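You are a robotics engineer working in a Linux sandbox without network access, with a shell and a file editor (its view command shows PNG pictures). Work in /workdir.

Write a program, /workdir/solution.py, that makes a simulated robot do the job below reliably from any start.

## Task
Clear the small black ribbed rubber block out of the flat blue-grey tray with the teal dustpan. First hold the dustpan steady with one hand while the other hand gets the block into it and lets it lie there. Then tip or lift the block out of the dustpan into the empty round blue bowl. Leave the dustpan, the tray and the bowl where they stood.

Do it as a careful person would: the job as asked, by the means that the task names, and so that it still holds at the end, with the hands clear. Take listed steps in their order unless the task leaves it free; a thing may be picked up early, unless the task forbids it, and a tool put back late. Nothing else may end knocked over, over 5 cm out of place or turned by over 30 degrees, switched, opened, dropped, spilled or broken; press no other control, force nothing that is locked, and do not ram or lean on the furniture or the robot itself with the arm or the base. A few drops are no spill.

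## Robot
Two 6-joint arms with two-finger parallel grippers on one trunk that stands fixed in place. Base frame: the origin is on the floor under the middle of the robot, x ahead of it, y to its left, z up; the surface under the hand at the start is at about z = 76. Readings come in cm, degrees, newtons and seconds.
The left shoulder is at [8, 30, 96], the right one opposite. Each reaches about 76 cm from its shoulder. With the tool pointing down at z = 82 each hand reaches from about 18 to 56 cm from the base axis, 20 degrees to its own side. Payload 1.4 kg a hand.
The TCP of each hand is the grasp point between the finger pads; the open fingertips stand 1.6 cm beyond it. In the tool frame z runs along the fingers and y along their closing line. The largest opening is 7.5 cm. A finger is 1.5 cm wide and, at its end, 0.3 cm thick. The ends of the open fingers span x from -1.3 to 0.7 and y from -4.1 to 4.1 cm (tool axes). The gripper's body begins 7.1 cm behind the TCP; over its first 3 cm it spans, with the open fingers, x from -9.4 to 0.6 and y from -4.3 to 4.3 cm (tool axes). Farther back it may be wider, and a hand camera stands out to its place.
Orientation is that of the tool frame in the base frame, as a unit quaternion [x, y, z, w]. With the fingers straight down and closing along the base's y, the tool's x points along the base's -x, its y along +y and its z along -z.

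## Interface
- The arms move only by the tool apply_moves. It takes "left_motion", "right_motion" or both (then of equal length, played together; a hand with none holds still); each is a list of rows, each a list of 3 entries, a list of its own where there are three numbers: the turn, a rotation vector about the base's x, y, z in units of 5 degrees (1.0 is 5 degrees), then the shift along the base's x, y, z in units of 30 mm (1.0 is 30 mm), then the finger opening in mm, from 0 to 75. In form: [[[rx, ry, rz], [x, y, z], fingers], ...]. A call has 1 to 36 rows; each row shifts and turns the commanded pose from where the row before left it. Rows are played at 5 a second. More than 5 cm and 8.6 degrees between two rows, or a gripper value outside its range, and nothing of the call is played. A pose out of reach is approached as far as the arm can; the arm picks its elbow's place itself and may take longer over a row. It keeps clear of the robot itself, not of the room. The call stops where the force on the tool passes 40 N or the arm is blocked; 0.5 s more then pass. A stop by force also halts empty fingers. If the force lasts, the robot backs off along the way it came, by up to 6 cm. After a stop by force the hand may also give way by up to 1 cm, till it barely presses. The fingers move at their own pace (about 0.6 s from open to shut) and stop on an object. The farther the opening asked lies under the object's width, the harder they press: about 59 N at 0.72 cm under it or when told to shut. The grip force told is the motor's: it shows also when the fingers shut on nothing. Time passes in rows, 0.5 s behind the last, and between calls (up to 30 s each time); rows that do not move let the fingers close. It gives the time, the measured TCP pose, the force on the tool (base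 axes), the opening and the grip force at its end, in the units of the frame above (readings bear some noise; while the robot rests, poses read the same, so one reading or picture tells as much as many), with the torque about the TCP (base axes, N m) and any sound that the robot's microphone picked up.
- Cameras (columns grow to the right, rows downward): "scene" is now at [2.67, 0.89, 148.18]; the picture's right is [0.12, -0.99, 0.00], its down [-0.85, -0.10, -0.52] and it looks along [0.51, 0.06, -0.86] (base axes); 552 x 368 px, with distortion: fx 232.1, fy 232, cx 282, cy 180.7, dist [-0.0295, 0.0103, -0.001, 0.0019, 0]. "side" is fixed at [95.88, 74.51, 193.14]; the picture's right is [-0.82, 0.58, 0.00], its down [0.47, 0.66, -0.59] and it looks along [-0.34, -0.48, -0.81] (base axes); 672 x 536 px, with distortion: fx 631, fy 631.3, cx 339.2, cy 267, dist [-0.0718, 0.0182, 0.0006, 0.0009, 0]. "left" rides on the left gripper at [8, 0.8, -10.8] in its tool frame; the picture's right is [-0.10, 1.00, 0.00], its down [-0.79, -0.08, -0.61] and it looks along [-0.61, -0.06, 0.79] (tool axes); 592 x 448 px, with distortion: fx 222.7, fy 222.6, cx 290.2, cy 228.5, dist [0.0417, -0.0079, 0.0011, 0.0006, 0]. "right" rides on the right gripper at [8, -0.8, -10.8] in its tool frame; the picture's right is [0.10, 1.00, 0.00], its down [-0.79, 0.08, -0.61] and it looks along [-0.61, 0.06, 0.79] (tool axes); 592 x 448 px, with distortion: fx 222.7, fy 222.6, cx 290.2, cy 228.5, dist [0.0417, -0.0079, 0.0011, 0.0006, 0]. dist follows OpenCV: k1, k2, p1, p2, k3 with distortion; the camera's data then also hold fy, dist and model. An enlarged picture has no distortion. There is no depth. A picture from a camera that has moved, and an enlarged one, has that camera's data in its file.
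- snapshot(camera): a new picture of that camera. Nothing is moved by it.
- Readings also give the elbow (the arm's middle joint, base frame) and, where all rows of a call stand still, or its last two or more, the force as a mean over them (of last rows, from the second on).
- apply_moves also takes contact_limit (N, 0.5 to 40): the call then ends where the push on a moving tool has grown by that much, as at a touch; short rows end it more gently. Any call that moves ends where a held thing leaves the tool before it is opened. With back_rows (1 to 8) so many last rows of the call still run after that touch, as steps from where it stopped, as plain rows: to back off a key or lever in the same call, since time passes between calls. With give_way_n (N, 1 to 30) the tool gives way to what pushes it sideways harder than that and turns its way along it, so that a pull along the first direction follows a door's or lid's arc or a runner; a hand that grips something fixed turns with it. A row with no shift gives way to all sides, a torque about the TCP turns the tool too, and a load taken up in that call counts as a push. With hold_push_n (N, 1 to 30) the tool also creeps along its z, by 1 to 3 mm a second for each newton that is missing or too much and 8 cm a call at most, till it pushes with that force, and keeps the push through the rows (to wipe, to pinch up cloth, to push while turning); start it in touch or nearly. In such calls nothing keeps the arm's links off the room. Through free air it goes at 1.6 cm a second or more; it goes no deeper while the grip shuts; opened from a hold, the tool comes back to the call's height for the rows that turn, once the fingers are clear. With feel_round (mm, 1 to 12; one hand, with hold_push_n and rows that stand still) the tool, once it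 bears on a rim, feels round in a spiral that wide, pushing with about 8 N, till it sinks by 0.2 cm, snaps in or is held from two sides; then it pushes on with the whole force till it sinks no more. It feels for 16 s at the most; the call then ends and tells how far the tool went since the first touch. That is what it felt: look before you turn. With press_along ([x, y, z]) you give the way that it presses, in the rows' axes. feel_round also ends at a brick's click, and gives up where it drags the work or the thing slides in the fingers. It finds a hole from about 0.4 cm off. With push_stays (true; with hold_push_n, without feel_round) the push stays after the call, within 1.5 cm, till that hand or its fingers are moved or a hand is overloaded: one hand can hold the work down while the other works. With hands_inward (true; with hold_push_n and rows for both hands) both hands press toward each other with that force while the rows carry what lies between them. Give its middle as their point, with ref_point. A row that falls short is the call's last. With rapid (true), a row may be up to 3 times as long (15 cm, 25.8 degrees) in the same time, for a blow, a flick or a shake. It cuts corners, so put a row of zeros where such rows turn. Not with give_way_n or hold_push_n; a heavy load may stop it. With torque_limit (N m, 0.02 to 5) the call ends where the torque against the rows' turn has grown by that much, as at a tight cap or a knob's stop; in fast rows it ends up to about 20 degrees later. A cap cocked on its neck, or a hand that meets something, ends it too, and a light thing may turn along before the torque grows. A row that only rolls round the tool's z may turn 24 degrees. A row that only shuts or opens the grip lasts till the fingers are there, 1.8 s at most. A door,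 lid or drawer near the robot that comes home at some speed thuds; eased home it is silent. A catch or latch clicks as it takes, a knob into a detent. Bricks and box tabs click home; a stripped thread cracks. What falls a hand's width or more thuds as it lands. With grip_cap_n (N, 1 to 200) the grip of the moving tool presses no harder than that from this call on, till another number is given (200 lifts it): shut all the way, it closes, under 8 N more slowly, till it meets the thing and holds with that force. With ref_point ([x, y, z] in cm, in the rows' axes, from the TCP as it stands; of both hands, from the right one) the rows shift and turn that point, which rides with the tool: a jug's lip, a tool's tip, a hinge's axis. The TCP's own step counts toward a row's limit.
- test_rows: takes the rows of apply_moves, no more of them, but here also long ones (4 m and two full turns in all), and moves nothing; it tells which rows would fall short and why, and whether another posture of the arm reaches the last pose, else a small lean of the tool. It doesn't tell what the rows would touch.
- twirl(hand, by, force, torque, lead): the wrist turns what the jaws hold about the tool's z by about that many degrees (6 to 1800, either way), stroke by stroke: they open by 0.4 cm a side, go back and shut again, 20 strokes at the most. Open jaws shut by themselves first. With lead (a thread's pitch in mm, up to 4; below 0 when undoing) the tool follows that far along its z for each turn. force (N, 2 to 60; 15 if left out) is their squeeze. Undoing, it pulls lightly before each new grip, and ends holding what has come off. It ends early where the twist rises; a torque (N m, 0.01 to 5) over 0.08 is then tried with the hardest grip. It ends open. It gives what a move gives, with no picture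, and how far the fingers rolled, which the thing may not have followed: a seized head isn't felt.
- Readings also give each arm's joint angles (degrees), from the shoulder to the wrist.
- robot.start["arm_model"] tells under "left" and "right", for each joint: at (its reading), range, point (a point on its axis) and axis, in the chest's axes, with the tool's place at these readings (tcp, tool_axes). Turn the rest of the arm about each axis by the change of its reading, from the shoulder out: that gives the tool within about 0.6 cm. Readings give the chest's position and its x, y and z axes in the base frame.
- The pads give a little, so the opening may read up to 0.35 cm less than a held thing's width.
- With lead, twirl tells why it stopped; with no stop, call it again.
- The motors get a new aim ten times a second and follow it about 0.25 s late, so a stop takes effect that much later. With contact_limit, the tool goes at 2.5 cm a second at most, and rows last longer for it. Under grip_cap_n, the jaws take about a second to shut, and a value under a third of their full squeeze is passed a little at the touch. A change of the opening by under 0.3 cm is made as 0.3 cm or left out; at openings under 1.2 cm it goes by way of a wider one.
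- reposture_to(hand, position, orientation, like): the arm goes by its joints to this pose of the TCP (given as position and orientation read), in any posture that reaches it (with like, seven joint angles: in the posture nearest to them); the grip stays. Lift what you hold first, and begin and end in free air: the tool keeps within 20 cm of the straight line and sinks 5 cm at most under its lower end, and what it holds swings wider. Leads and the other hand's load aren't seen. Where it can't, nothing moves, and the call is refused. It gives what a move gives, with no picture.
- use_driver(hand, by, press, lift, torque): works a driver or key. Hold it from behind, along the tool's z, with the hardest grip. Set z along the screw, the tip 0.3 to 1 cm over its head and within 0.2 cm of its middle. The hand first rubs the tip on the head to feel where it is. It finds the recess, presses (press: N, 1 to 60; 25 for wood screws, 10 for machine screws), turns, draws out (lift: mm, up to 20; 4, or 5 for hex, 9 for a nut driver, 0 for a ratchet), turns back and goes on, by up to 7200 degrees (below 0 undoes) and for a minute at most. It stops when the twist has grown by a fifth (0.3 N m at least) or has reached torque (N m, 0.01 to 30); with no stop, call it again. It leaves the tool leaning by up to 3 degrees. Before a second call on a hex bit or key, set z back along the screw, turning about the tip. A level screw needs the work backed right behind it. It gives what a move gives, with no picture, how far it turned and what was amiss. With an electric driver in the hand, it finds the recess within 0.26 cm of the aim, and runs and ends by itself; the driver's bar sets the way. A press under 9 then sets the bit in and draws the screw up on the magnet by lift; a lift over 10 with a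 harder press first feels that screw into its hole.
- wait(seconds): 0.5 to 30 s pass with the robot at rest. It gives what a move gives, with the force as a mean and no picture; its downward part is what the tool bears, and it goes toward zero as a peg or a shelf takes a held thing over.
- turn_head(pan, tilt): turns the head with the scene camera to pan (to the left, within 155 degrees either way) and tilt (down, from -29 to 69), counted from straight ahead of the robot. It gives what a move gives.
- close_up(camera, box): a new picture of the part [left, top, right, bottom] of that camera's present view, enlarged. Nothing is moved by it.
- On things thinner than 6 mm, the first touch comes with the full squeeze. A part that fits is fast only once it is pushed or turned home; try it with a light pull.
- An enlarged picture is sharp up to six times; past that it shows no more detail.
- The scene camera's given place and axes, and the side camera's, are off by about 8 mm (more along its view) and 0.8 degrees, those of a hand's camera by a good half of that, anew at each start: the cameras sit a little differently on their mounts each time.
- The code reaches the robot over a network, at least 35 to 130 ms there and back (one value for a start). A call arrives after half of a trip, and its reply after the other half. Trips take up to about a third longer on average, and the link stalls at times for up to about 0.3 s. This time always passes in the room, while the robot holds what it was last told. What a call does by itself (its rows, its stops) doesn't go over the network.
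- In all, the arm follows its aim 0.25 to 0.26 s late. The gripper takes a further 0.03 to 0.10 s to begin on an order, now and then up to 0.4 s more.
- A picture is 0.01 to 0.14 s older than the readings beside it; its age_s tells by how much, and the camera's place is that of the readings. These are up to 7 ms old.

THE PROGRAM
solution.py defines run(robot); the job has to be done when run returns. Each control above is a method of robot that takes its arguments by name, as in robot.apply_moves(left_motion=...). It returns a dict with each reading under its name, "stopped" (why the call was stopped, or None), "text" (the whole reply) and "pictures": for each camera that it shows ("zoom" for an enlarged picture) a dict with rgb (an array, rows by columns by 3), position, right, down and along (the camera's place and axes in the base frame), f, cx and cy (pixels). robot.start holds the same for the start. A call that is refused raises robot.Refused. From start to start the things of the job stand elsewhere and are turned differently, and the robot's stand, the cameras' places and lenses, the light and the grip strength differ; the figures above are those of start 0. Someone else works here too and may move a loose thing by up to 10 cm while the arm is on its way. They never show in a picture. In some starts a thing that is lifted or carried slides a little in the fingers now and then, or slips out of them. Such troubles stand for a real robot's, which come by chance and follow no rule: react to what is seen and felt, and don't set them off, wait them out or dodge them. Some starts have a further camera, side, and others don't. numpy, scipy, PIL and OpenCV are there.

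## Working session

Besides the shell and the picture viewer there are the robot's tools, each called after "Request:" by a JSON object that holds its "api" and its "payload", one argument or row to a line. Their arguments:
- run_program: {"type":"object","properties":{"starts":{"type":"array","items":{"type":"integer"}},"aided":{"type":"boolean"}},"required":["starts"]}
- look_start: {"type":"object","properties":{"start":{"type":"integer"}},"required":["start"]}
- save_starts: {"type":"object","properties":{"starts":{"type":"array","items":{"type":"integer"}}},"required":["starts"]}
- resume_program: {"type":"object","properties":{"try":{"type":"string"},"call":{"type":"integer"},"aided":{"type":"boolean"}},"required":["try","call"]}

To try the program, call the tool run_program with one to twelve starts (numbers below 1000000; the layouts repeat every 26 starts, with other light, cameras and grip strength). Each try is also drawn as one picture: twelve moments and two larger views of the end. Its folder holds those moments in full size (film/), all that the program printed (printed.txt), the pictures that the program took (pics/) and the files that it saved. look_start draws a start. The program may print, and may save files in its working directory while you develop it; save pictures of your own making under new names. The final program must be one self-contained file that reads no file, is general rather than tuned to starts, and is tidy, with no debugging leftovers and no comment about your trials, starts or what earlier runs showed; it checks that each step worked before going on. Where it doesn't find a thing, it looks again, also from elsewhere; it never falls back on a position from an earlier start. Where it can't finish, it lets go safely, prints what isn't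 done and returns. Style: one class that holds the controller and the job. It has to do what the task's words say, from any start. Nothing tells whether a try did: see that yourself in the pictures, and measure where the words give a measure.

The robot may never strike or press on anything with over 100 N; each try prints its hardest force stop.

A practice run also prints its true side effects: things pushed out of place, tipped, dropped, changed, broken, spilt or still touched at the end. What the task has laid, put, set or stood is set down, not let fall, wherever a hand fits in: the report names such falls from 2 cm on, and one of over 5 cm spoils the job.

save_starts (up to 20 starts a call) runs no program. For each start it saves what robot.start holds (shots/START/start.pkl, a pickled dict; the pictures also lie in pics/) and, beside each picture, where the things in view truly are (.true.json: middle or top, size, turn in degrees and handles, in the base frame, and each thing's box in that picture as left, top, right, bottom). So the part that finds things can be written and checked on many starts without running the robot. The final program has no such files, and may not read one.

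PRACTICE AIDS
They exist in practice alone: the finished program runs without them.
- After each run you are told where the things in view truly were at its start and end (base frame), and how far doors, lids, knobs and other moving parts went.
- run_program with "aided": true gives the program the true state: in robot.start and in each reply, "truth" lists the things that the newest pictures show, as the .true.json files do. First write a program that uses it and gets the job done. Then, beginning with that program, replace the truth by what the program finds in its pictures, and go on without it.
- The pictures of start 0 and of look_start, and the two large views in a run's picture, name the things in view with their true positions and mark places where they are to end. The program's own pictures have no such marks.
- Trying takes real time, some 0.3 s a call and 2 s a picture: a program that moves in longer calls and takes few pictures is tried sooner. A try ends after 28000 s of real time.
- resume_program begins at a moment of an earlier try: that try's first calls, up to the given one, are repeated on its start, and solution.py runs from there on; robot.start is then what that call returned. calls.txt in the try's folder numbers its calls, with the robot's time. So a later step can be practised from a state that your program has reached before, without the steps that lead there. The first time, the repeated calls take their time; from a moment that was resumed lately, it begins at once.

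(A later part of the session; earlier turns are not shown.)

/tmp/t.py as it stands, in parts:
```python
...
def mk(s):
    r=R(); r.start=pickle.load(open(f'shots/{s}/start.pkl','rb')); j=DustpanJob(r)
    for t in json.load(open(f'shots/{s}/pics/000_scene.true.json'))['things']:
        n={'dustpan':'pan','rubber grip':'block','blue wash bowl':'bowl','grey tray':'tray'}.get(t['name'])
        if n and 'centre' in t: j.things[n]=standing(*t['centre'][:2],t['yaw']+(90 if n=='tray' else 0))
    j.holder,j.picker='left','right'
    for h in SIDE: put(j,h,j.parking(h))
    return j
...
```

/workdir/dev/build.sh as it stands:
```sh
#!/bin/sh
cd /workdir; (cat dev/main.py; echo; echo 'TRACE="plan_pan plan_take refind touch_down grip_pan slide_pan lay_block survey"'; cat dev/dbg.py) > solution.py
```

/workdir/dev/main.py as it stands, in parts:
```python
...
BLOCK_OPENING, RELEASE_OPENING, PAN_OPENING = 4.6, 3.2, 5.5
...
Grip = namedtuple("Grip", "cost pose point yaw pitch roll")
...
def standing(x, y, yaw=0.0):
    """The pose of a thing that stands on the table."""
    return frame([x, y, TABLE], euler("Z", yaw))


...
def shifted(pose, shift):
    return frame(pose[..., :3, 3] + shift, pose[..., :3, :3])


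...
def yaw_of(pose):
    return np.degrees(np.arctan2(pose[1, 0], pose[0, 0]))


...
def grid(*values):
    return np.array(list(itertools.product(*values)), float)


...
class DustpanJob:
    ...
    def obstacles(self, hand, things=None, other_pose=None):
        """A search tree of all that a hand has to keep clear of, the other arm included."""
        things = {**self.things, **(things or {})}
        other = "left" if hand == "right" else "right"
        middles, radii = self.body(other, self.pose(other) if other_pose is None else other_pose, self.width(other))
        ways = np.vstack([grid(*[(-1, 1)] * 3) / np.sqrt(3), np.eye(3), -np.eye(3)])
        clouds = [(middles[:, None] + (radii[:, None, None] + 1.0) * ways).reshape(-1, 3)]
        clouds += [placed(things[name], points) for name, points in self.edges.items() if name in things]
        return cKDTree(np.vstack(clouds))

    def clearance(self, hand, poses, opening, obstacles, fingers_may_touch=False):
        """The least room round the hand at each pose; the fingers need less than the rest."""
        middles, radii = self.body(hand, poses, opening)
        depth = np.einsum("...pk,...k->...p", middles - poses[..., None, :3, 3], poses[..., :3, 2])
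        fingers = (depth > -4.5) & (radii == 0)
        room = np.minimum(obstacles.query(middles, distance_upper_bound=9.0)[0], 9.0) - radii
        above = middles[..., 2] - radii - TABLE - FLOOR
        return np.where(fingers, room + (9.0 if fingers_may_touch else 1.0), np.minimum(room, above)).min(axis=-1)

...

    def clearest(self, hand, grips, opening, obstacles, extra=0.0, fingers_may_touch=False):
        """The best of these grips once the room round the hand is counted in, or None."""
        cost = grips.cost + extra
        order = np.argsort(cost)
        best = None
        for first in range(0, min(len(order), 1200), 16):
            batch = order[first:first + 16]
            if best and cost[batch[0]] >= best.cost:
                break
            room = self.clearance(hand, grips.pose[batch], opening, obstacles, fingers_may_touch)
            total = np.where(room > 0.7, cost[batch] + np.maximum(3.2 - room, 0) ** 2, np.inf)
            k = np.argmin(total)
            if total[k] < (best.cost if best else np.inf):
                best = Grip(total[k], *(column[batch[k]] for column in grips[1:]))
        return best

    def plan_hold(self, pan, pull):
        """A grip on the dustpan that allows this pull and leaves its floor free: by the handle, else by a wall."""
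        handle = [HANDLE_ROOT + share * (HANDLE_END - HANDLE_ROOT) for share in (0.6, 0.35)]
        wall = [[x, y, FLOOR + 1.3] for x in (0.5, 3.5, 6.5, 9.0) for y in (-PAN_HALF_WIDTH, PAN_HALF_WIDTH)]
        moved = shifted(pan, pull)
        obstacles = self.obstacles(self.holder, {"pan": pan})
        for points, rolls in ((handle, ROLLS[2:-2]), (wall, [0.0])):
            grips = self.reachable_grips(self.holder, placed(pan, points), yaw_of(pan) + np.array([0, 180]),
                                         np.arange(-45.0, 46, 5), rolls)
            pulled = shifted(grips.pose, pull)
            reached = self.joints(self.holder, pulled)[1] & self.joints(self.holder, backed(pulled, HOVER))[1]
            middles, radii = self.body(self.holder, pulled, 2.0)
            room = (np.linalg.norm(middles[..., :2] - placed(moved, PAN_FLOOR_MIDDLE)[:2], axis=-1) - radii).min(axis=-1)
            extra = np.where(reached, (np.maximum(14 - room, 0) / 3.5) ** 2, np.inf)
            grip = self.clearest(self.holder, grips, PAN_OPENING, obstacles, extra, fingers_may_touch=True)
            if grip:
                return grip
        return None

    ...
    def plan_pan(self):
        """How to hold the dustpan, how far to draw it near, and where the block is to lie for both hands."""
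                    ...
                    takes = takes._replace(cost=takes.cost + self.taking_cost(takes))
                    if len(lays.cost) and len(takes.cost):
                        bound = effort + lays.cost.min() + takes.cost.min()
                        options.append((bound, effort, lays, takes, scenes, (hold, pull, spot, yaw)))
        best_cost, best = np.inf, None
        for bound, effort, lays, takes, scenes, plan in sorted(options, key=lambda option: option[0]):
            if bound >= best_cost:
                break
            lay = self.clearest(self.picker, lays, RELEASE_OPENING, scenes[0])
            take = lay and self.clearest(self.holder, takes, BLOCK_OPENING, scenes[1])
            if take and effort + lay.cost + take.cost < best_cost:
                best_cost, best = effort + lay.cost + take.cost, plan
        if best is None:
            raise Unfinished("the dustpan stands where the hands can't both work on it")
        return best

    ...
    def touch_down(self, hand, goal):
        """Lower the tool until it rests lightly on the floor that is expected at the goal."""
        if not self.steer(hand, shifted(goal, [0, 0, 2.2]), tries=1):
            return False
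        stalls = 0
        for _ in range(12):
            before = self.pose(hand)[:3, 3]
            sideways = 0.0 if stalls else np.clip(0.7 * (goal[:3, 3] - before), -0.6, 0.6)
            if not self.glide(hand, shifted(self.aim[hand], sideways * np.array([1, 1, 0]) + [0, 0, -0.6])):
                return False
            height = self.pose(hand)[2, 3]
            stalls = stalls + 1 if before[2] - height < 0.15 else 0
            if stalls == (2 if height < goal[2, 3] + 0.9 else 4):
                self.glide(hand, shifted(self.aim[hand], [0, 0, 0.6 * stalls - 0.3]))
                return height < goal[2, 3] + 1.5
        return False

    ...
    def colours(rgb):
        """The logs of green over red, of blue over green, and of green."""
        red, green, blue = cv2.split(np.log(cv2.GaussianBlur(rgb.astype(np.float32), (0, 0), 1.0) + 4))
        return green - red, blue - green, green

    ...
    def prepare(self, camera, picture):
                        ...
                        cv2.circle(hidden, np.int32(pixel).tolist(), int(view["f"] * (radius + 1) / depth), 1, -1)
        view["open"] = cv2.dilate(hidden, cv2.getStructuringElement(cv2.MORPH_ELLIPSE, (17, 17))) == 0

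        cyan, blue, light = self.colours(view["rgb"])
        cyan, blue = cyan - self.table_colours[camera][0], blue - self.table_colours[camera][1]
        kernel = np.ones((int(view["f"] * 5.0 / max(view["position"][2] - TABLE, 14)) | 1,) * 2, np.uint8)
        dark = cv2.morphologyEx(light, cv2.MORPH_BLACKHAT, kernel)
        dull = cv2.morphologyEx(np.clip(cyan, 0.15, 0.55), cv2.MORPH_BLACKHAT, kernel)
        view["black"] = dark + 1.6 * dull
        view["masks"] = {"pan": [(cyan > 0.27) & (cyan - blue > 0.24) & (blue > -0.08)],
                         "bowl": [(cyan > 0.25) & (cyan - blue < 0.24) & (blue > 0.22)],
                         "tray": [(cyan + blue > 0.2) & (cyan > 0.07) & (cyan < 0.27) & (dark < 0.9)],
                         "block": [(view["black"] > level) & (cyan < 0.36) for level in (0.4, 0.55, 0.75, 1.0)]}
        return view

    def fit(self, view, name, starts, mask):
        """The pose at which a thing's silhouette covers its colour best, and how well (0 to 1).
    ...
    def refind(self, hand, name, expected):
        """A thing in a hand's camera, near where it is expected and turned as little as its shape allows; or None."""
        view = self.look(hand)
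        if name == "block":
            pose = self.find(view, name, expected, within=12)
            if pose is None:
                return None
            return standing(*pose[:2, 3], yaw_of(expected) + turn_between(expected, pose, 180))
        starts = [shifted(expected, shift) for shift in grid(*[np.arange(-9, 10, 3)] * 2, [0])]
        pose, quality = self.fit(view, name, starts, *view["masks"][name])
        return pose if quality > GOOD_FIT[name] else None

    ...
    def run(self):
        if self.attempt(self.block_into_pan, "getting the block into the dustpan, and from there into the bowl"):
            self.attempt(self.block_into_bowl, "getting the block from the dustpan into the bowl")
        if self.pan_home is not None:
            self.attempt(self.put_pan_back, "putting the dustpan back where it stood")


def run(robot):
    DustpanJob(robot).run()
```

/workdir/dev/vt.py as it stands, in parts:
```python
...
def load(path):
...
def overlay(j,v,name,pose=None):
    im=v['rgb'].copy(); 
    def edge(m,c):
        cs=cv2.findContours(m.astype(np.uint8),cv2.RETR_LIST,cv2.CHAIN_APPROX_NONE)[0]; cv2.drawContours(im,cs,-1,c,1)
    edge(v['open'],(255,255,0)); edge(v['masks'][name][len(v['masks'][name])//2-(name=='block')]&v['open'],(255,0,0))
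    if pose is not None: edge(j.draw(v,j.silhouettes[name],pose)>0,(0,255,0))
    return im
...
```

```bash
cd /workdir && cut -c1-200 runs/010_start2/log.txt | head -90
```

```text
  TRUE pan [52.2, -8.0, 79.2] 0.0 0 [76.0, 82.4]
  TRUE block [49.0, -30.0, 77.2] -90.0 0 [76.4, 78.0]
  TRUE bowl [51.1, 23.7, 80.6] -50.0 0 [76.0, 85.3]
  TRUE tray [55.0, -34.0, 77.1] -90.0 0 [76.0, 78.2]
    #1 t1.4 l n4 d[0.0, 0.0, 6.0]  -> [39.6, 30.14, 93.98] off[-0.2, 0.1, -0.6] F[3.1, -0.4, -2.4] w7.5/0.1 
    #2 t3.5 l n7 d[-11.8, 9.9, 1.5]  -> [27.98, 40.0, 95.94] off[-0.0, 0.0, -0.1] F[5.8, 0.8, 1.6] w7.5/0.1 
    #3 t4.9 r n4 d[0.0, 0.0, 6.0]  -> [39.83, -29.99, 93.91] off[-0.1, -0.0, -0.5] F[-1.8, 0.1, -3.5] w7.5/0.1 
    #4 t7.0 r n7 d[-11.9, -10.0, 1.5]  -> [27.97, -39.94, 96.12] off[-0.0, 0.1, 0.1] F[4.6, -1.1, 2.3] w7.5/0.2 
    #6 picture scene
    #7 picture scene
  things {'pan': '[51.8, -9.0, 76.0]@[0, 0, 0]', 'bowl': '[50.2, 23.0, 76.0]@[115, 0, 0]', 'tray': '[54.4, -35.3, 76.0]@[-1, 0, 0]', 'block': '[48.5, -31.2, 76.0]@[90, 0, 0]'}
survey(right (pan bowl tray block)) = None [0.7s]
plan_pan() = (G(c4.2 [39.7, -9.0, 80.8] y-0 p-10 r-4) [-7.0, 6.0, 0.0] [6.0, -2.5, 1.3] 120) [22.8s]
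    #8 t36.9 l n22 d[9.9, -48.4, -6.6]  -> [38.1, -8.47, 90.02] off[0.2, -0.1, 0.6] F[-9.2, 11.6, -3.1] w5.5/0.0 
    #9 picture left
      fit pan ([52.8, -9.3, 76.0]@[1, 0, -2] 0.97)
refind(left pan [51.8, -9.0, 76.0]@[0, 0, 0]) = [52.8, -9.3, 76.0]@[1, 0, -2] [0.1s]
    #10 t38.4 l n3 d[1.4, -0.4, -4.1]  -> [39.43, -9.0, 86.33] off[0.2, -0.3, 1.0] F[1.5, -2.0, 3.0] w5.5/0.0 
    #11 picture left
      fit pan ([52.9, -9.1, 76.1]@[1, 0, -2] 0.97)
refind(left pan [52.8, -9.3, 76.0]@[1, 0, -2]) = [52.9, -9.1, 76.1]@[1, 0, -2] [0.1s]
    #12 t40.0 l n4 d[0.9, 0.0, -4.7]  -> [40.27, -8.85, 81.52] off[0.1, -0.1, 0.9] F[0.0, -2.5, 2.1] w5.5/0.1 
    #13 t43.1 l n3 d[0.0, 0.0, 0.0] {'grip_cap_n': 25} -> [40.09, -8.63, 80.96] off[-0.1, 0.1, 0.3] F[1.5, -2.4, 1.5] w2.24/22.8 
grip_pan(G(c4.2 [39.7, -9.0, 80.8] y-0 p-10 r-4) 2.50) = True [0.4s]
    #14 t46.1 l n12 d[-7.0, 6.0, 0.0]  -> [33.91, -2.95, 80.71] off[0.7, -0.2, 0.1] F[4.7, -4.0, 2.4] w2.24/23.1 
  TRUE pan [46.3, -2.2, 79.3] 0.0 1 [75.7, 82.9]
    #15 t47.1 l n2 d[-0.8, 0.3, 0.2]  -> [33.05, -2.49, 80.81] off[0.7, -0.1, -0.1] F[4.9, -5.5, 0.7] w2.23/22.7 
  TRUE pan [45.5, -1.7, 79.2] 0.0 1 [75.8, 82.7]
slide_pan([-7.0, 6.0, 0.0]) = None [0.0s]
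plan_take(right (pan . [120, 110, 130, 300, 290, 310] 8.00)) = (G(c1.1 [48.5, -31.2, 77.3] y270 p5 r0) 4.60) [1.5s]
    #16 t52.1 r n14 d[20.5, 8.4, -9.9]  -> [48.16, -31.78, 86.45] off[-0.3, -0.1, 0.4] F[-4.4, 0.6, 0.4] w4.6/0.1 
    #17 picture right
refind(right block [48.5, -31.2, 76.0]@[90, 0, 0]) = [49.8, -30.9, 76.0]@[82, 0, 0] [0.2s]
    #18 t53.5 r n2 d[1.6, 0.7, -3.3]  -> [50.38, -30.95, 83.36] off[0.2, -0.0, 0.6] F[1.4, -0.3, 0.5] w4.6/0.0 
    #19 picture right
refind(right block [49.8, -30.9, 76.0]@[82, 0, 0]) = [49.5, -30.7, 76.0]@[86, 0, 0] [0.2s]
    #20 t54.8 r n2 d[-0.8, 0.5, -3.0]  -> [49.51, -30.46, 80.22] off[0.2, -0.0, 0.5] F[-8.2, 0.8, 0.6] w4.6/0.0 
    #21 t55.6 r n1 d[0.0, 0.0, -0.6]  -> [49.64, -30.49, 79.8] off[0.3, -0.1, 0.7] F[2.0, -0.7, 1.0] w4.6/0.0 
    #22 t56.4 r n1 d[-0.1, 0.0, -0.6]  -> [49.62, -30.48, 79.17] off[0.4, -0.1, 0.7] F[2.1, -0.4, 0.2] w4.6/0.0 
    #23 t57.3 r n1 d[-0.1, 0.0, -0.6]  -> [49.64, -30.45, 78.43] off[0.4, -0.0, 0.5] F[1.4, -0.9, 1.1] w4.6/0.1 
    #24 t58.1 r n1 d[-0.1, -0.0, -0.6]  -> [49.61, -30.49, 78.11] off[0.5, -0.1, 0.8] F[3.9, 0.0, 1.5] w4.6/0.0 
    #25 t58.9 r n1 d[-0.0, 0.0, -0.6]  -> [49.62, -30.47, 78.05] off[0.5, -0.1, 1.3] F[2.3, -1.6, 5.0] w4.58/0.0 
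    #26 t59.7 r n1 d[0.0, 0.0, -0.6]  -> [49.65, -30.49, 78.0] off[0.5, -0.1, 1.9] F[0.4, -1.2, 7.5] w4.58/0.0 
    #27 t60.5 r n1 d[0.0, 0.0, 0.9]  -> [49.64, -30.47, 78.07] off[0.5, -0.1, 1.1] F[1.3, -1.4, 4.9] w4.58/0.1 
touch_down(right [49.5, -30.5, 78.1]@[86, -5, 180]) = True [0.0s]
    #28 t61.9 r n3 d[0.0, 0.0, 0.0] {'grip_cap_n': 200} -> [49.82, -30.49, 78.06] off[0.7, -0.1, 1.1] F[2.8, -1.1, 4.2] w1.8/58.3 
  TRUE block [49.5, -30.1, 77.2] -91.0 1 [76.4, 78.0]
  TRUE tray [54.5, -33.9, 77.1] -90.0 0 [76.0, 78.2]
    #29 t63.7 r n6 d[0.5, -0.8, 9.5]  -> [49.43, -31.03, 85.85] off[-0.1, 0.1, -0.7] F[1.7, 0.5, -2.1] w1.8/58.7 
  TRUE block [49.2, -30.4, 84.8] -91.0 2 [84.0, 85.7]
plan_lay G(c0.6 [50.8, -6.9, 77.3] y290 p5 r0)
    #30 t66.7 r n10 d[1.4, 23.8, -0.4]  -> [50.9, -7.25, 86.51] off[-0.0, 0.1, 0.4] F[-9.9, -3.6, -1.0] w1.8/57.7 
    #31 picture right
      fit pan ([46.3, -1.0, 76.0]@[-3, -1, 1] 0.67)
refind(right pan [44.8, -2.9, 76.0]@[0, 0, 0]) = None [0.2s]
lay_block(right (pan . [120, 110, 130, 300, 290, 310] 8.00) 5.00 3.50) = False [0.4s]
    #32 t71.7 r n20 d[-22.9, -32.6, 9.9]  -> [28.29, -39.87, 96.28] off[0.3, 0.1, 0.3] F[2.9, -0.2, 2.2] w1.8/57.8 
  TRUE block [28.4, -39.3, 95.3] 3.0 5 [94.2, 96.4]
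    #33 picture scene
  things {}
survey(right ()) = None [0.1s]
plan_lay G(c0.6 [50.8, -6.9, 77.3] y290 p5 r0)
    #34 t76.6 r n20 d[22.9, 32.6, -9.9]  -> [50.81, -7.65, 86.35] off[-0.1, -0.3, 0.3] F[-7.0, -3.4, -0.5] w1.8/58.0 
    #35 picture right
      fit pan ([46.3, -0.9, 76.0]@[-3, -1, 1] 0.67)
refind(right pan [44.8, -2.9, 76.0]@[0, 0, 0]) = None [0.1s]
lay_block(right (pan . [120, 110, 130, 300, 290, 310] 8.00) 5.00 4.00) = False [0.3s]
    #36 t81.5 r n20 d[-22.9, -32.6, 9.9]  -> [28.24, -40.06, 96.14] off[0.2, -0.1, 0.1] F[-0.7, 0.7, -0.1] w1.8/57.8 
    #37 picture scene
  things {}
survey(right ()) = None [0.1s]
plan_lay G(c0.6 [50.8, -6.9, 77.3] y290 p5 r0)
    #38 t86.3 r n20 d[22.9, 32.6, -9.9]  -> [51.26, -7.42, 86.48] off[0.3, -0.0, 0.4] F[2.6, 1.2, 0.0] w1.8/58.4 
    #39 picture right
      fit pan ([46.2, -0.8, 76.0]@[-3, -1, 1] 0.65)
refind(right pan [44.8, -2.9, 76.0]@[0, 0, 0]) = None [0.2s]
lay_block(right (pan . [120, 110, 130, 300, 290, 310] 8.00) 5.00 4.50) = False [0.3s]
    #40 t91.3 r n20 d[-22.9, -32.6, 9.9]  -> [27.99, -40.1, 96.2] off[-0.0, -0.1, 0.2] F[3.4, -0.7, 1.6] w1.8/58.3 
  TRUE pan [45.2, -1.7, 79.2] 0.0 0 [75.9, 82.5]
  TRUE block [28.1, -39.6, 95.2] 3.0 5 [94.1, 96.3]
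    #41 picture scene
  things {}
survey(right ()) = None [0.1s]
plan_lay G(c0.6 [50.8, -6.9, 77.3] y290 p5 r0)
    #42 t96.2 r n20 d[22.9, 32.6, -9.9]  -> [51.21, -7.59, 86.34] off[0.3, -0.2, 0.2] F[2.6, 0.2, -0.5] w1.8/57.8 
    #43 picture right
      fit pan ([46.2, -0.8, 76.0]@[-3, -1, 1] 0.66)
refind(right pan [44.8, -2.9, 76.0]@[0, 0, 0]) = None [0.1s]
lay_block(right (pan . [120, 110, 130, 300, 290, 310] 8.00) 5.00 5.00) = False [0.2s]
    #44 t101.1 r n20 d[-22.9, -32.6, 9.9]  -> [28.2, -39.94, 96.04] off[0.2, 0.1, 0.0] F[-0.4, 0.2, 2.1] w1.8/57.9 
```

View /workdir/runs/010_start2/film.png

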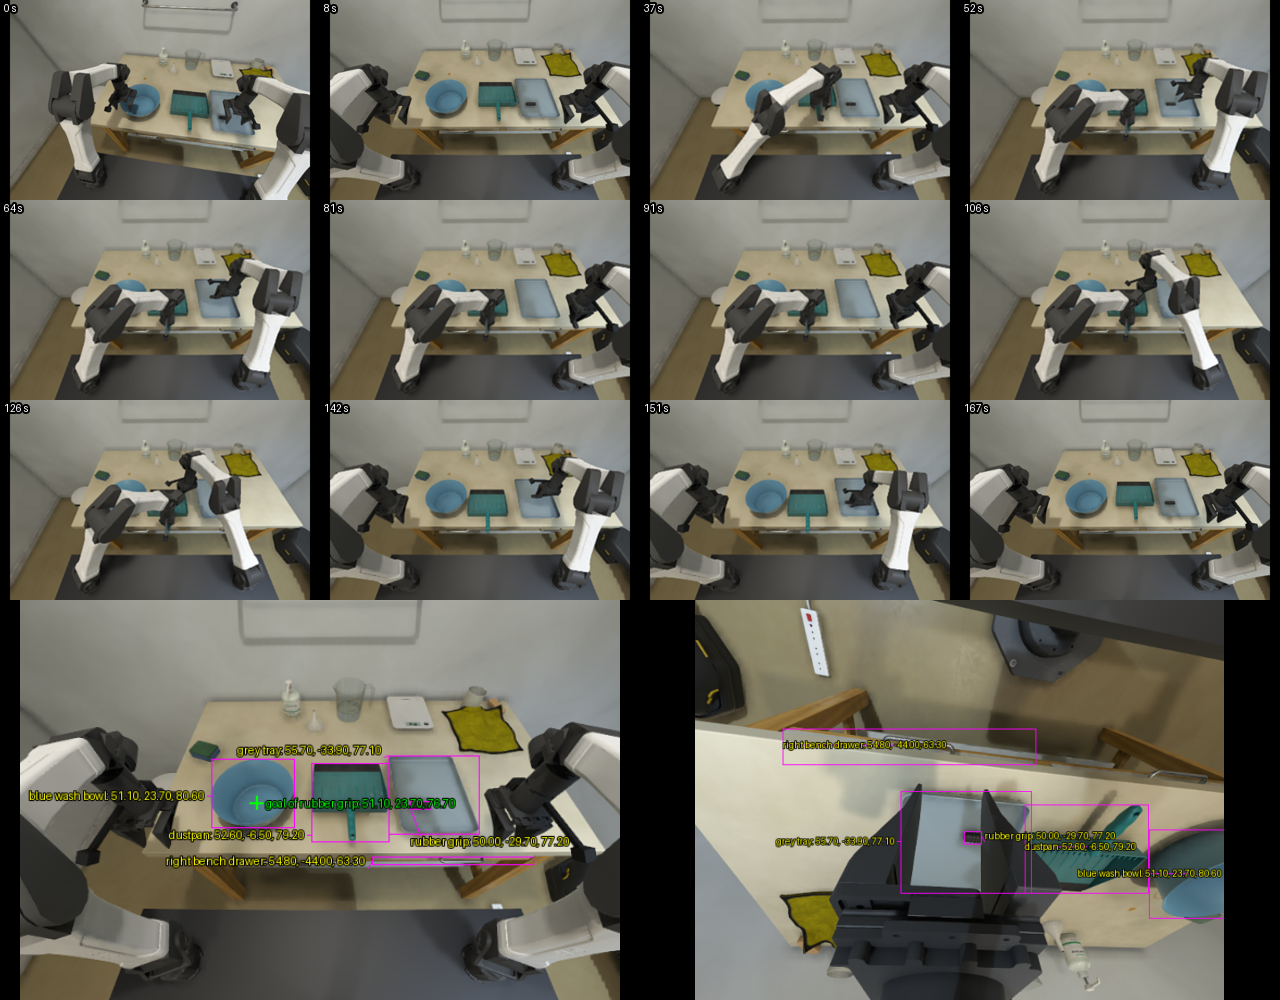

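```bash
cd /workdir && cat > dev/vp.py <<'EOF'
import sys; sys.path.insert(0,'/workdir/dev')
from vt import *
name=sys.argv[1]; ims=[]
for p in sys.argv[2:]:
    j,v,d=load(p); t=d['truth'][name]; e=j.things.get(name,standing(*t['centre'][:2],t['yaw']))
    pose,q=j.fit(v,name,[shifted(e,s) for s in grid(*[np.arange(-9, 10, 3)] * 2, [0])],*v['masks'][name])
    print(p,pose[:3,3].round(1),round(yaw_of(pose)),round(q,2),t['centre'],t['yaw'])
    ims.append(cv2.resize(overlay(j,v,name,pose),(592,448)))
while len(ims)%2: ims.append(ims[0]*0)
cv2.imwrite('/tmp/o.png',np.vstack([np.hstack(ims[i:i+2]) for i in range(0,len(ims),2)])[...,::-1])
EOF
python dev/vp.py pan runs/010_start2/shot_031.pkl runs/010_start2/shot_011.pkl runs/007_start2/shot_053.pkl runs/007_start2/shot_056.pkl
```

```text
runs/010_start2/shot_031.pkl [46.3 -1.  76. ] -3 0.67 [45.5, -1.7, 79.2] 0.0
runs/010_start2/shot_011.pkl [52.9 -9.  76.1] 1 0.97 [52.2, -8.0, 79.2] 0.0
runs/007_start2/shot_053.pkl [53.6 -5.2 75.5] -4 0.93 [52.2, -7.5, 79.2] -2.0
runs/007_start2/shot_056.pkl [53.2 -6.6 76.2] -2 0.91 [52.2, -7.5, 79.2] -2.0
```

View /tmp/o.png

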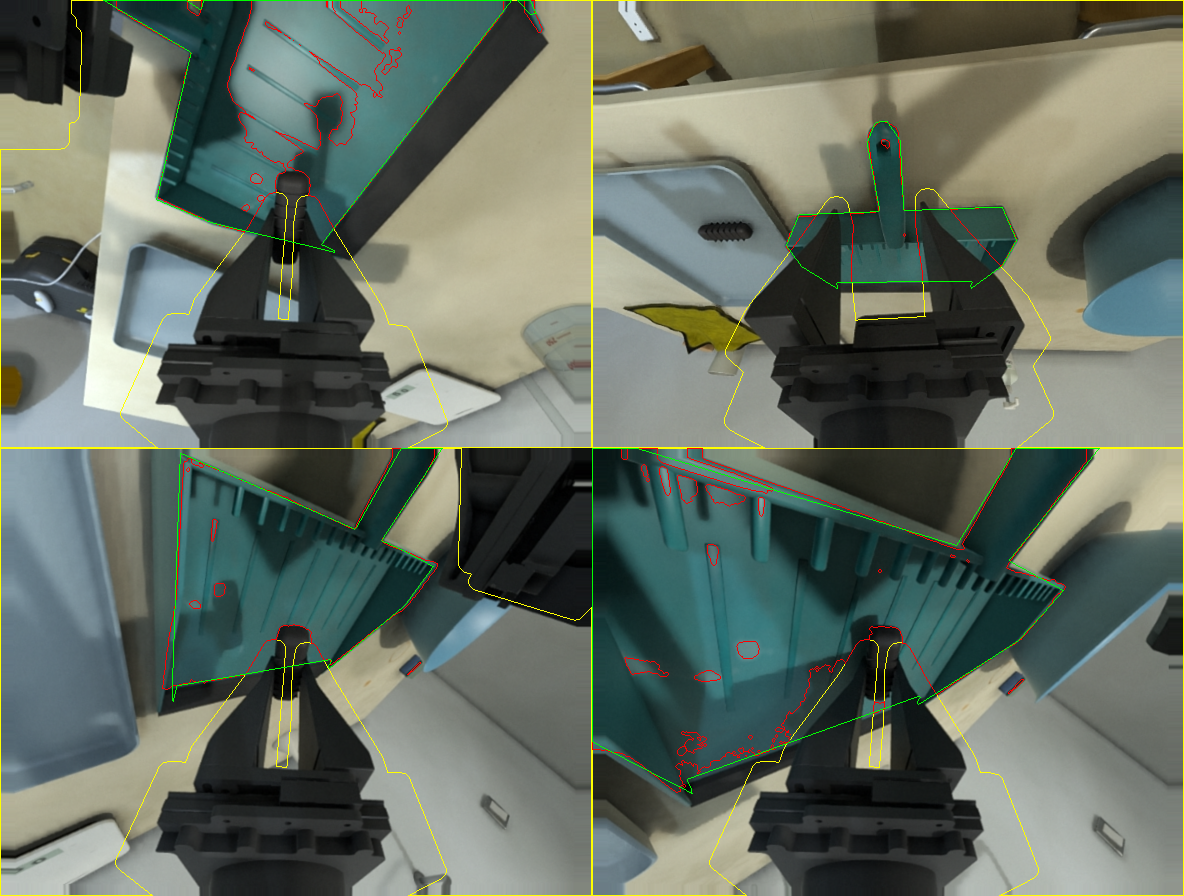

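```bash
cd /workdir && python - <<'EOF'
import sys; sys.path.insert(0,'dev')
from vt import *
def show(p,pts):
    j,v,d=load(p); c,b,l=j.colours(v['rgb']); tc=j.table_colours[v['camera']]
    for n,(x,y) in pts.items(): print(p[5:],n,v['rgb'][y,x],'cyan %.2f blue %.2f'%(c[y,x]-tc[0],b[y,x]-tc[1]))
show('runs/010_start2/shot_031.pkl',{'glare':(285,75),'glare2':(270,30),'glare3':(340,60),'teal':(400,100),'dark':(190,170),'lip':(450,130),'tray':(150,300),'table':(500,200),'bright':(120,170),'shadow':(380,265),'wall':(530,420),'block':(292,180)})
show('runs/010_start2/shot_011.pkl',{'bowlout':(530,240),'bowlout2':(560,220),'bowlin':(550,310),'tray':(60,230),'shadow':(480,240),'back':(240,215)})
show('runs/007_start2/shot_053.pkl',{'outer':(168,100),'bowl':(470,130),'back':(300,50)})
show('runs/007_start2/shot_056.pkl',{'shade':(180,270),'back':(250,60)})
EOF
```

```text
010_start2/shot_031.pkl glare [151 174 172] cyan 0.17 blue 0.17
010_start2/shot_031.pkl glare2 [ 83 115 114] cyan 0.31 blue 0.17
010_start2/shot_031.pkl glare3 [106 146 140] cyan 0.32 blue 0.15
010_start2/shot_031.pkl teal [ 77 120 116] cyan 0.45 blue 0.16
010_start2/shot_031.pkl dark [34 74 75] cyan 0.73 blue 0.20
010_start2/shot_031.pkl lip [48 48 48] cyan 0.04 blue 0.16
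010_start2/shot_031.pkl tray [143 169 184] cyan 0.19 blue 0.26
010_start2/shot_031.pkl table [174 168 138] cyan -0.01 blue -0.01
010_start2/shot_031.pkl bright [221 226 211] cyan 0.04 blue 0.12
010_start2/shot_031.pkl shadow [114 118 103] cyan 0.05 blue 0.06
010_start2/shot_031.pkl wall [175 181 176] cyan 0.06 blue 0.16
010_start2/shot_031.pkl block [50 49 47] cyan 0.01 blue 0.13
010_start2/shot_011.pkl bowlout [50 68 69] cyan 0.34 blue 0.21
010_start2/shot_011.pkl bowlout2 [50 71 71] cyan 0.37 blue 0.22
010_start2/shot_011.pkl bowlin [ 88 131 147] cyan 0.43 blue 0.32
010_start2/shot_011.pkl tray [137 156 163] cyan 0.18 blue 0.25
010_start2/shot_011.pkl shadow [51 52 43] cyan 0.05 blue 0.05
010_start2/shot_011.pkl back [28 27 22] cyan 0.04 blue 0.06
007_start2/shot_053.pkl outer [72 95 91] cyan 0.28 blue 0.14
007_start2/shot_053.pkl bowl [26 29 29] cyan 0.14 blue 0.18
007_start2/shot_053.pkl back [54 65 56] cyan 0.19 blue 0.05
007_start2/shot_056.pkl shade [46 79 84] cyan 0.53 blue 0.24
007_start2/shot_056.pkl back [43 75 72] cyan 0.50 blue 0.13
```

```bash
cd /workdir && python - <<'EOF'
s=open('dev/main.py').read()
def rep(a,b,n=1):
    global s
    assert s.count(a)==n,(a,s.count(a)); s=s.replace(a,b)
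rep('''        view["black"] = dark + 1.6 * dull
''','''        view["black"] = dark + 1.6 * dull
        view["tinted"] = (cyan > 0.14) & (cyan - blue > -0.02)
''')
rep('''        pose, quality = self.fit(view, name, starts, *view["masks"][name])
''','''        mask, = view["masks"][name]
        view["open"] &= mask | ~view["tinted"]      # glare and shade tell neither for nor against
        pose, quality = self.fit(view, name, starts, mask)
''')
rep('[0, 0, 0.6 * stalls - 0.3]','[0, 0, 0.6 * stalls + 0.2]')
open('dev/main.py','w').write(s)
s=open('dev/vp.py').read()
s=s.replace("    pose,q=j.fit","    v['open']&=v['masks'][name][0]|~v['tinted']\n    pose,q=j.fit")
open('dev/vp.py','w').write(s)
EOF
python dev/vp.py pan runs/010_start2/shot_0{09,11,31,35}.pkl runs/007_start2/shot_05{1,3,6,9}.pkl runs/007_start0/shot_0{09,11,13,50}.pkl runs/008_start2/shot_0{09,11,14}.pkl
python - <<'EOF'
import sys,cProfile,pstats; sys.path.insert(0,'/tmp')
from t import *
j=mk(2); cProfile.run('j.plan_pan()','/tmp/prof'); pstats.Stats('/tmp/prof').sort_stats('cumtime').print_stats(9)
EOF
```

```text
runs/010_start2/shot_009.pkl [52.7 -9.2 76.2] 1 0.99 [52.2, -8.0, 79.2] 0.0
runs/010_start2/shot_011.pkl [52.8 -9.  76.2] 1 0.99 [52.2, -8.0, 79.2] 0.0
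runs/010_start2/shot_031.pkl [46.3 -1.  76.2] -3 0.96 [45.5, -1.7, 79.2] 0.0
runs/010_start2/shot_035.pkl [46.3 -0.9 76.2] -3 0.96 [45.5, -1.7, 79.2] 0.0
runs/007_start2/shot_051.pkl [54.1 -6.  75.8] -4 0.96 [52.2, -7.5, 79.2] -2.0
runs/007_start2/shot_053.pkl [53.4 -6.3 76.1] -3 0.98 [52.2, -7.5, 79.2] -2.0
runs/007_start2/shot_056.pkl [53.1 -6.6 76.3] -4 0.98 [52.2, -7.5, 79.2] -2.0
runs/007_start2/shot_059.pkl [53.6 -6.7 76.2] -3 0.97 [52.2, -7.5, 79.2] -2.0
runs/007_start0/shot_009.pkl [52.7 -3.  75.9] -2 0.99 [52.2, -3.0, 79.2] 0.0
runs/007_start0/shot_011.pkl [52.9 -2.9 76. ] -2 0.99 [52.2, -3.0, 79.2] 0.0
runs/007_start0/shot_013.pkl [52.9 -2.9 75.9] -2 0.99 [52.2, -3.0, 79.2] 0.0
runs/007_start0/shot_050.pkl [57.6 -1.7 75.6] -1 0.98 [59.0, -3.4, 79.2] 0.0
runs/008_start2/shot_009.pkl [52.7 -9.4 76.2] 1 0.98 [52.2, -8.0, 79.2] 0.0
runs/008_start2/shot_011.pkl [52.9 -9.1 76.3] 1 0.98 [52.2, -8.0, 79.2] 0.0
runs/008_start2/shot_014.pkl [52.8 -8.9 76.4] 1 0.98 [52.2, -8.0, 79.2] 0.0
Wed Dec 23 21:58:30 2026    /tmp/prof

         933159 function calls in 20.814 seconds

   Ordered by: cumulative time
   List reduced from 169 to 9 due to restriction <9>

   ncalls  tottime  percall  cumtime  percall filename:lineno(function)
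        1    0.000    0.000   20.822   20.822 {built-in method builtins.exec}
        1    0.006    0.006   20.821   20.821 <string>:1(<module>)
        1    0.015    0.015   20.815   20.815 /workdir/dev/main.py:332(plan_pan)
     1105    0.081    0.000   20.041    0.018 /workdir/dev/main.py:282(clearest)
     1988   18.619    0.009   19.932    0.010 /workdir/dev/main.py:259(clearance)
     2036    0.055    0.000    1.207    0.001 /workdir/dev/main.py:182(body)
     2804    0.349    0.000    0.768    0.000 /workdir/dev/main.py:213(joints)
      372    0.039    0.000    0.488    0.001 /workdir/dev/main.py:268(reachable_grips)
    13356    0.360    0.000    0.445    0.000 /workdir/dev/main.py:56(euler)
```

```bash
cd /workdir && python - <<'EOF'
s=open('dev/main.py').read()
def rep(a,b,n=1):
    global s
    assert s.count(a)==n,(a,s.count(a)); s=s.replace(a,b)
rep('''        room = np.minimum(obstacles.query(middles, distance_upper_bound=9.0)[0], 9.0) - radii
''','''        room = np.empty(depth.shape)
        for part in (radii == 0, radii > 0):
            reach = 3.6 + radii[part].max()
            room[..., part] = obstacles.query(middles[..., part, :], distance_upper_bound=reach)[0] - radii[part]
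''')
a=s.index('    def clearest('); b=s.index('    def plan_hold(')
s=s[:a]+'''    def clearest(self, hand, grips, opening, obstacles, extra=0.0, limit=np.inf, fingers_may_touch=False):
        """The best of these grips once the room round the hand is counted in; None if none costs under the limit."""
        cost = grips.cost + extra
        order = np.argsort(cost)
        best = None
        for first in range(0, min(len(order), 1200), 8):
            batch = order[first:first + 8]
            if cost[batch[0]] >= limit:
                break
            room = self.clearance(hand, grips.pose[batch], opening, obstacles, fingers_may_touch)
            total = np.where(room > 0.7, cost[batch] + np.maximum(3.2 - room, 0) ** 2, np.inf)
            k = np.argmin(total)
            if total[k] < limit:
                limit, best = total[k], Grip(total[k], *(column[batch[k]] for column in grips[1:]))
        return best

'''+s[b:]
rep('''            lay = self.clearest(self.picker, lays, RELEASE_OPENING, scenes[0])
            take = lay and self.clearest(self.holder, takes, BLOCK_OPENING, scenes[1])
            if take and effort + lay.cost + take.cost < best_cost:
''','''            spare = best_cost - effort
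            lay = self.clearest(self.picker, lays, RELEASE_OPENING, scenes[0], limit=spare - takes.cost.min())
            take = lay and self.clearest(self.holder, takes, BLOCK_OPENING, scenes[1], limit=spare - lay.cost)
            if take:
''')
rep('return cKDTree(np.vstack(clouds))','return cKDTree(np.vstack(clouds), leafsize=32)')
open('dev/main.py','w').write(s)
EOF
python /tmp/t.py; sh dev/build.sh
```

```text
0 (c3.5 [40, -3] y0 p-10 r4) [-6.8  6. ] [ 6. -5.] 120 (c2.3 [49, -25] y90 p10 r0) 4.6 (c1.9 [51, -2] y300 p10 r8) (c3.5 [51, -2] y-60 p-20 r0) 4.6 (c3.0 [54, 27] y0 p-20 r-4) 6.2/9.2s
1 (c2.3 [35, -3] y0 p-15 r4) [0. 0.] [ 6. -5.] 120 (c2.3 [44, -25] y-90 p10 r0) 4.6 (c1.8 [53, -8] y300 p10 r8) (c4.4 [53, -8] y-60 p-30 r4) 4.6 (c2.7 [51, 27] y0 p-25 r0) 2.9/6.0s
2 (c4.3 [40, -8] y0 p-10 r-4) [-6.8  6. ] [ 6.  -2.5] 120 (c1.3 [49, -30] y90 p10 r0) 4.6 (c0.9 [51, -4] y290 p10 r4) (c2.9 [51, -4] y-70 p-20 r8) 4.6 (c1.8 [52, 22] y345 p-10 r-4) 6.2/8.8s
3 (c3.3 [45, -8] y0 p-15 r-8) [-10.2   6. ] [ 4.5 -2.5] 20 (c1.3 [54, -30] y-90 p-10 r0) 4.6 (c0.8 [52, -6] y20 p-10 r16) (c3.5 [52, -6] y20 p-20 r-12) 4.6 (c1.8 [55, 23] y0 p-10 r-4) 4.1/5.8s
8 (c1.6 [50, -3] y0 p-30 r0) [-11.4   4. ] [ 4.5 -2.5] 20 (c2.5 [59, -25] y90 p-20 r-8) 4.6 (c1.2 [55, -3] y20 p-20 r16) (c4.5 [55, -3] y20 p-25 r-12) 4.6 (c3.1 [53, 28] y0 p-20 r-4) 2.0/4.1s
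10 (c2.6 [45, -3] y0 p-15 r0) [-10.6   4. ] [ 4.5 -5. ] 20 (c1.5 [54, -25] y90 p-10 r0) 4.6 (c1.1 [51, -4] y20 p-10 r20) (c2.7 [51, -4] y20 p-15 r-12) 4.6 (c1.1 [52, 27] y0 p-5 r0) 3.6/5.3s
11 (c2.4 [45, -4] y8 p-15 r-4) [-10.2   4. ] [ 4.5 -5. ] 80 (c3.0 [49, -30] y90 p-25 r0) 4.6 (c1.7 [53, -4] y80 p-30 r4) (c3.3 [53, -4] y260 p-10 r16) 4.6 (c0.6 [53, 29] y0 p-5 r0) 4.8/6.8s
13 (c2.3 [35, 2] y0 p-15 r4) [0. 0.] [ 4.5 -5. ] 20 (c2.0 [44, -20] y90 p-10 r0) 4.6 (c1.6 [52, -4] y20 p-10 r16) (c2.7 [52, -4] y20 p-15 r-12) 4.6 (c1.1 [50, 36] y15 p-5 r0) 1.9/4.1s
14 (c4.3 [40, -8] y0 p-10 r-4) [-6.8  6. ] [ 6.  -2.5] 100 (c1.3 [49, -30] y-90 p10 r0) 4.6 (c0.9 [51, -4] y290 p10 r4) (c3.6 [51, -4] y-70 p-25 r0) 4.6 (c2.6 [59, 28] y330 p-25 r0) 6.8/9.4s
22 (c3.1 [45, -8] y0 p-15 r-8) [-10.2   4. ] [ 4.5 -2.5] 20 (c1.3 [54, -30] y-90 p-10 r0) 4.6 (c0.8 [52, -8] y20 p-10 r16) (c4.8 [52, -8] y20 p-25 r-12) 4.6 (c2.6 [56, 22] y345 p-25 r0) 3.7/6.0s
23 (c1.9 [40, -3] y0 p-20 r4) [-3.4  6. ] [ 4.5 -5. ] 20 (c2.1 [49, -25] y90 p-10 r0) 4.6 (c1.7 [53, -2] y20 p-15 r20) (c3.9 [53, -2] y20 p-20 r-8) 4.6 (c2.8 [60, 27] y30 p-25 r0) 6.2/8.6s
24 (c4.9 [58, 8] y8 p-40 r0) [-13.8   4. ] [6. 5.] 160 (c0.6 [54, -30] y-90 p-5 r0) 4.6 (c0.1 [49, -5] y350 p-5 r4) (c2.4 [49, -5] y-10 p-20 r0) 4.6 (c1.9 [54, 30] y15 p-10 r-4) 0.8/2.6s
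25 (c3.3 [45, -8] y0 p-15 r-8) [-10.2   6. ] [ 4.5 -2.5] 20 (c1.3 [54, -30] y-90 p-10 r0) 4.6 (c0.8 [52, -6] y20 p-10 r16) (c4.2 [52, -6] y20 p-25 r-8) 4.6 (c2.6 [61, 22] y15 p-25 r0) 5.0/7.6s
```

Request:
{"api": "run_program", "payload": {
  "starts": [2],
  "aided": true
}}

```text
start 2: the program ran to its end; ended at 139 s after 95 calls; force stops 0; side effects: none; picture: runs/011_start2/film.png
truly, at the start (base frame, cm): dustpan middle [52.2, -8.0, 79.2], turned 0.0 degrees; rubber grip middle [49.0, -30.0, 77.2], turned -90.0 degrees; dustpan top [56.0, -8.0, 76.5], turned 0.0 degrees; blue wash bowl middle [51.1, 23.7, 80.6], turned -50.0 degrees; grey tray middle [55.0, -34.0, 77.1], turned -90.0 degrees; left bench drawer middle [54.8, 18.0, 63.3], slid to 0.0 (shut 0.0, open 31.0); right bench drawer middle [54.8, -44.0, 63.3], slid to 0.0 (shut 0.0, open 31.0); sponge middle [75.0, 48.0, 77.6]
truly, at the end (base frame, cm): dustpan middle [52.1, -8.1, 79.2], turned 1.0 degrees; rubber grip middle [48.2, 24.9, 77.2], turned -16.0 degrees; dustpan top [55.9, -8.0, 76.5], turned 1.0 degrees; blue wash bowl middle [51.6, 23.6, 80.6], turned -50.0 degrees; grey tray middle [54.9, -34.0, 77.1], turned -90.0 degrees; right bench drawer middle [54.8, -44.0, 63.3], slid to 0.0 (shut 0.0, open 31.0)
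truly, parts that move: left bench drawer slides from 0 (shut) to 310 (open) mm: 0 at the start, 0 to 0 on the way, 0 at the end; right bench drawer slides from 0 (shut) to 310 (open) mm: 0 at the start, 0 to 0 on the way, 0 at the end; kitchen scale tare button slides from 0 (shut) to 2 (open) mm: -0 at the start, -0 to -0 on the way, -0 at the end
```

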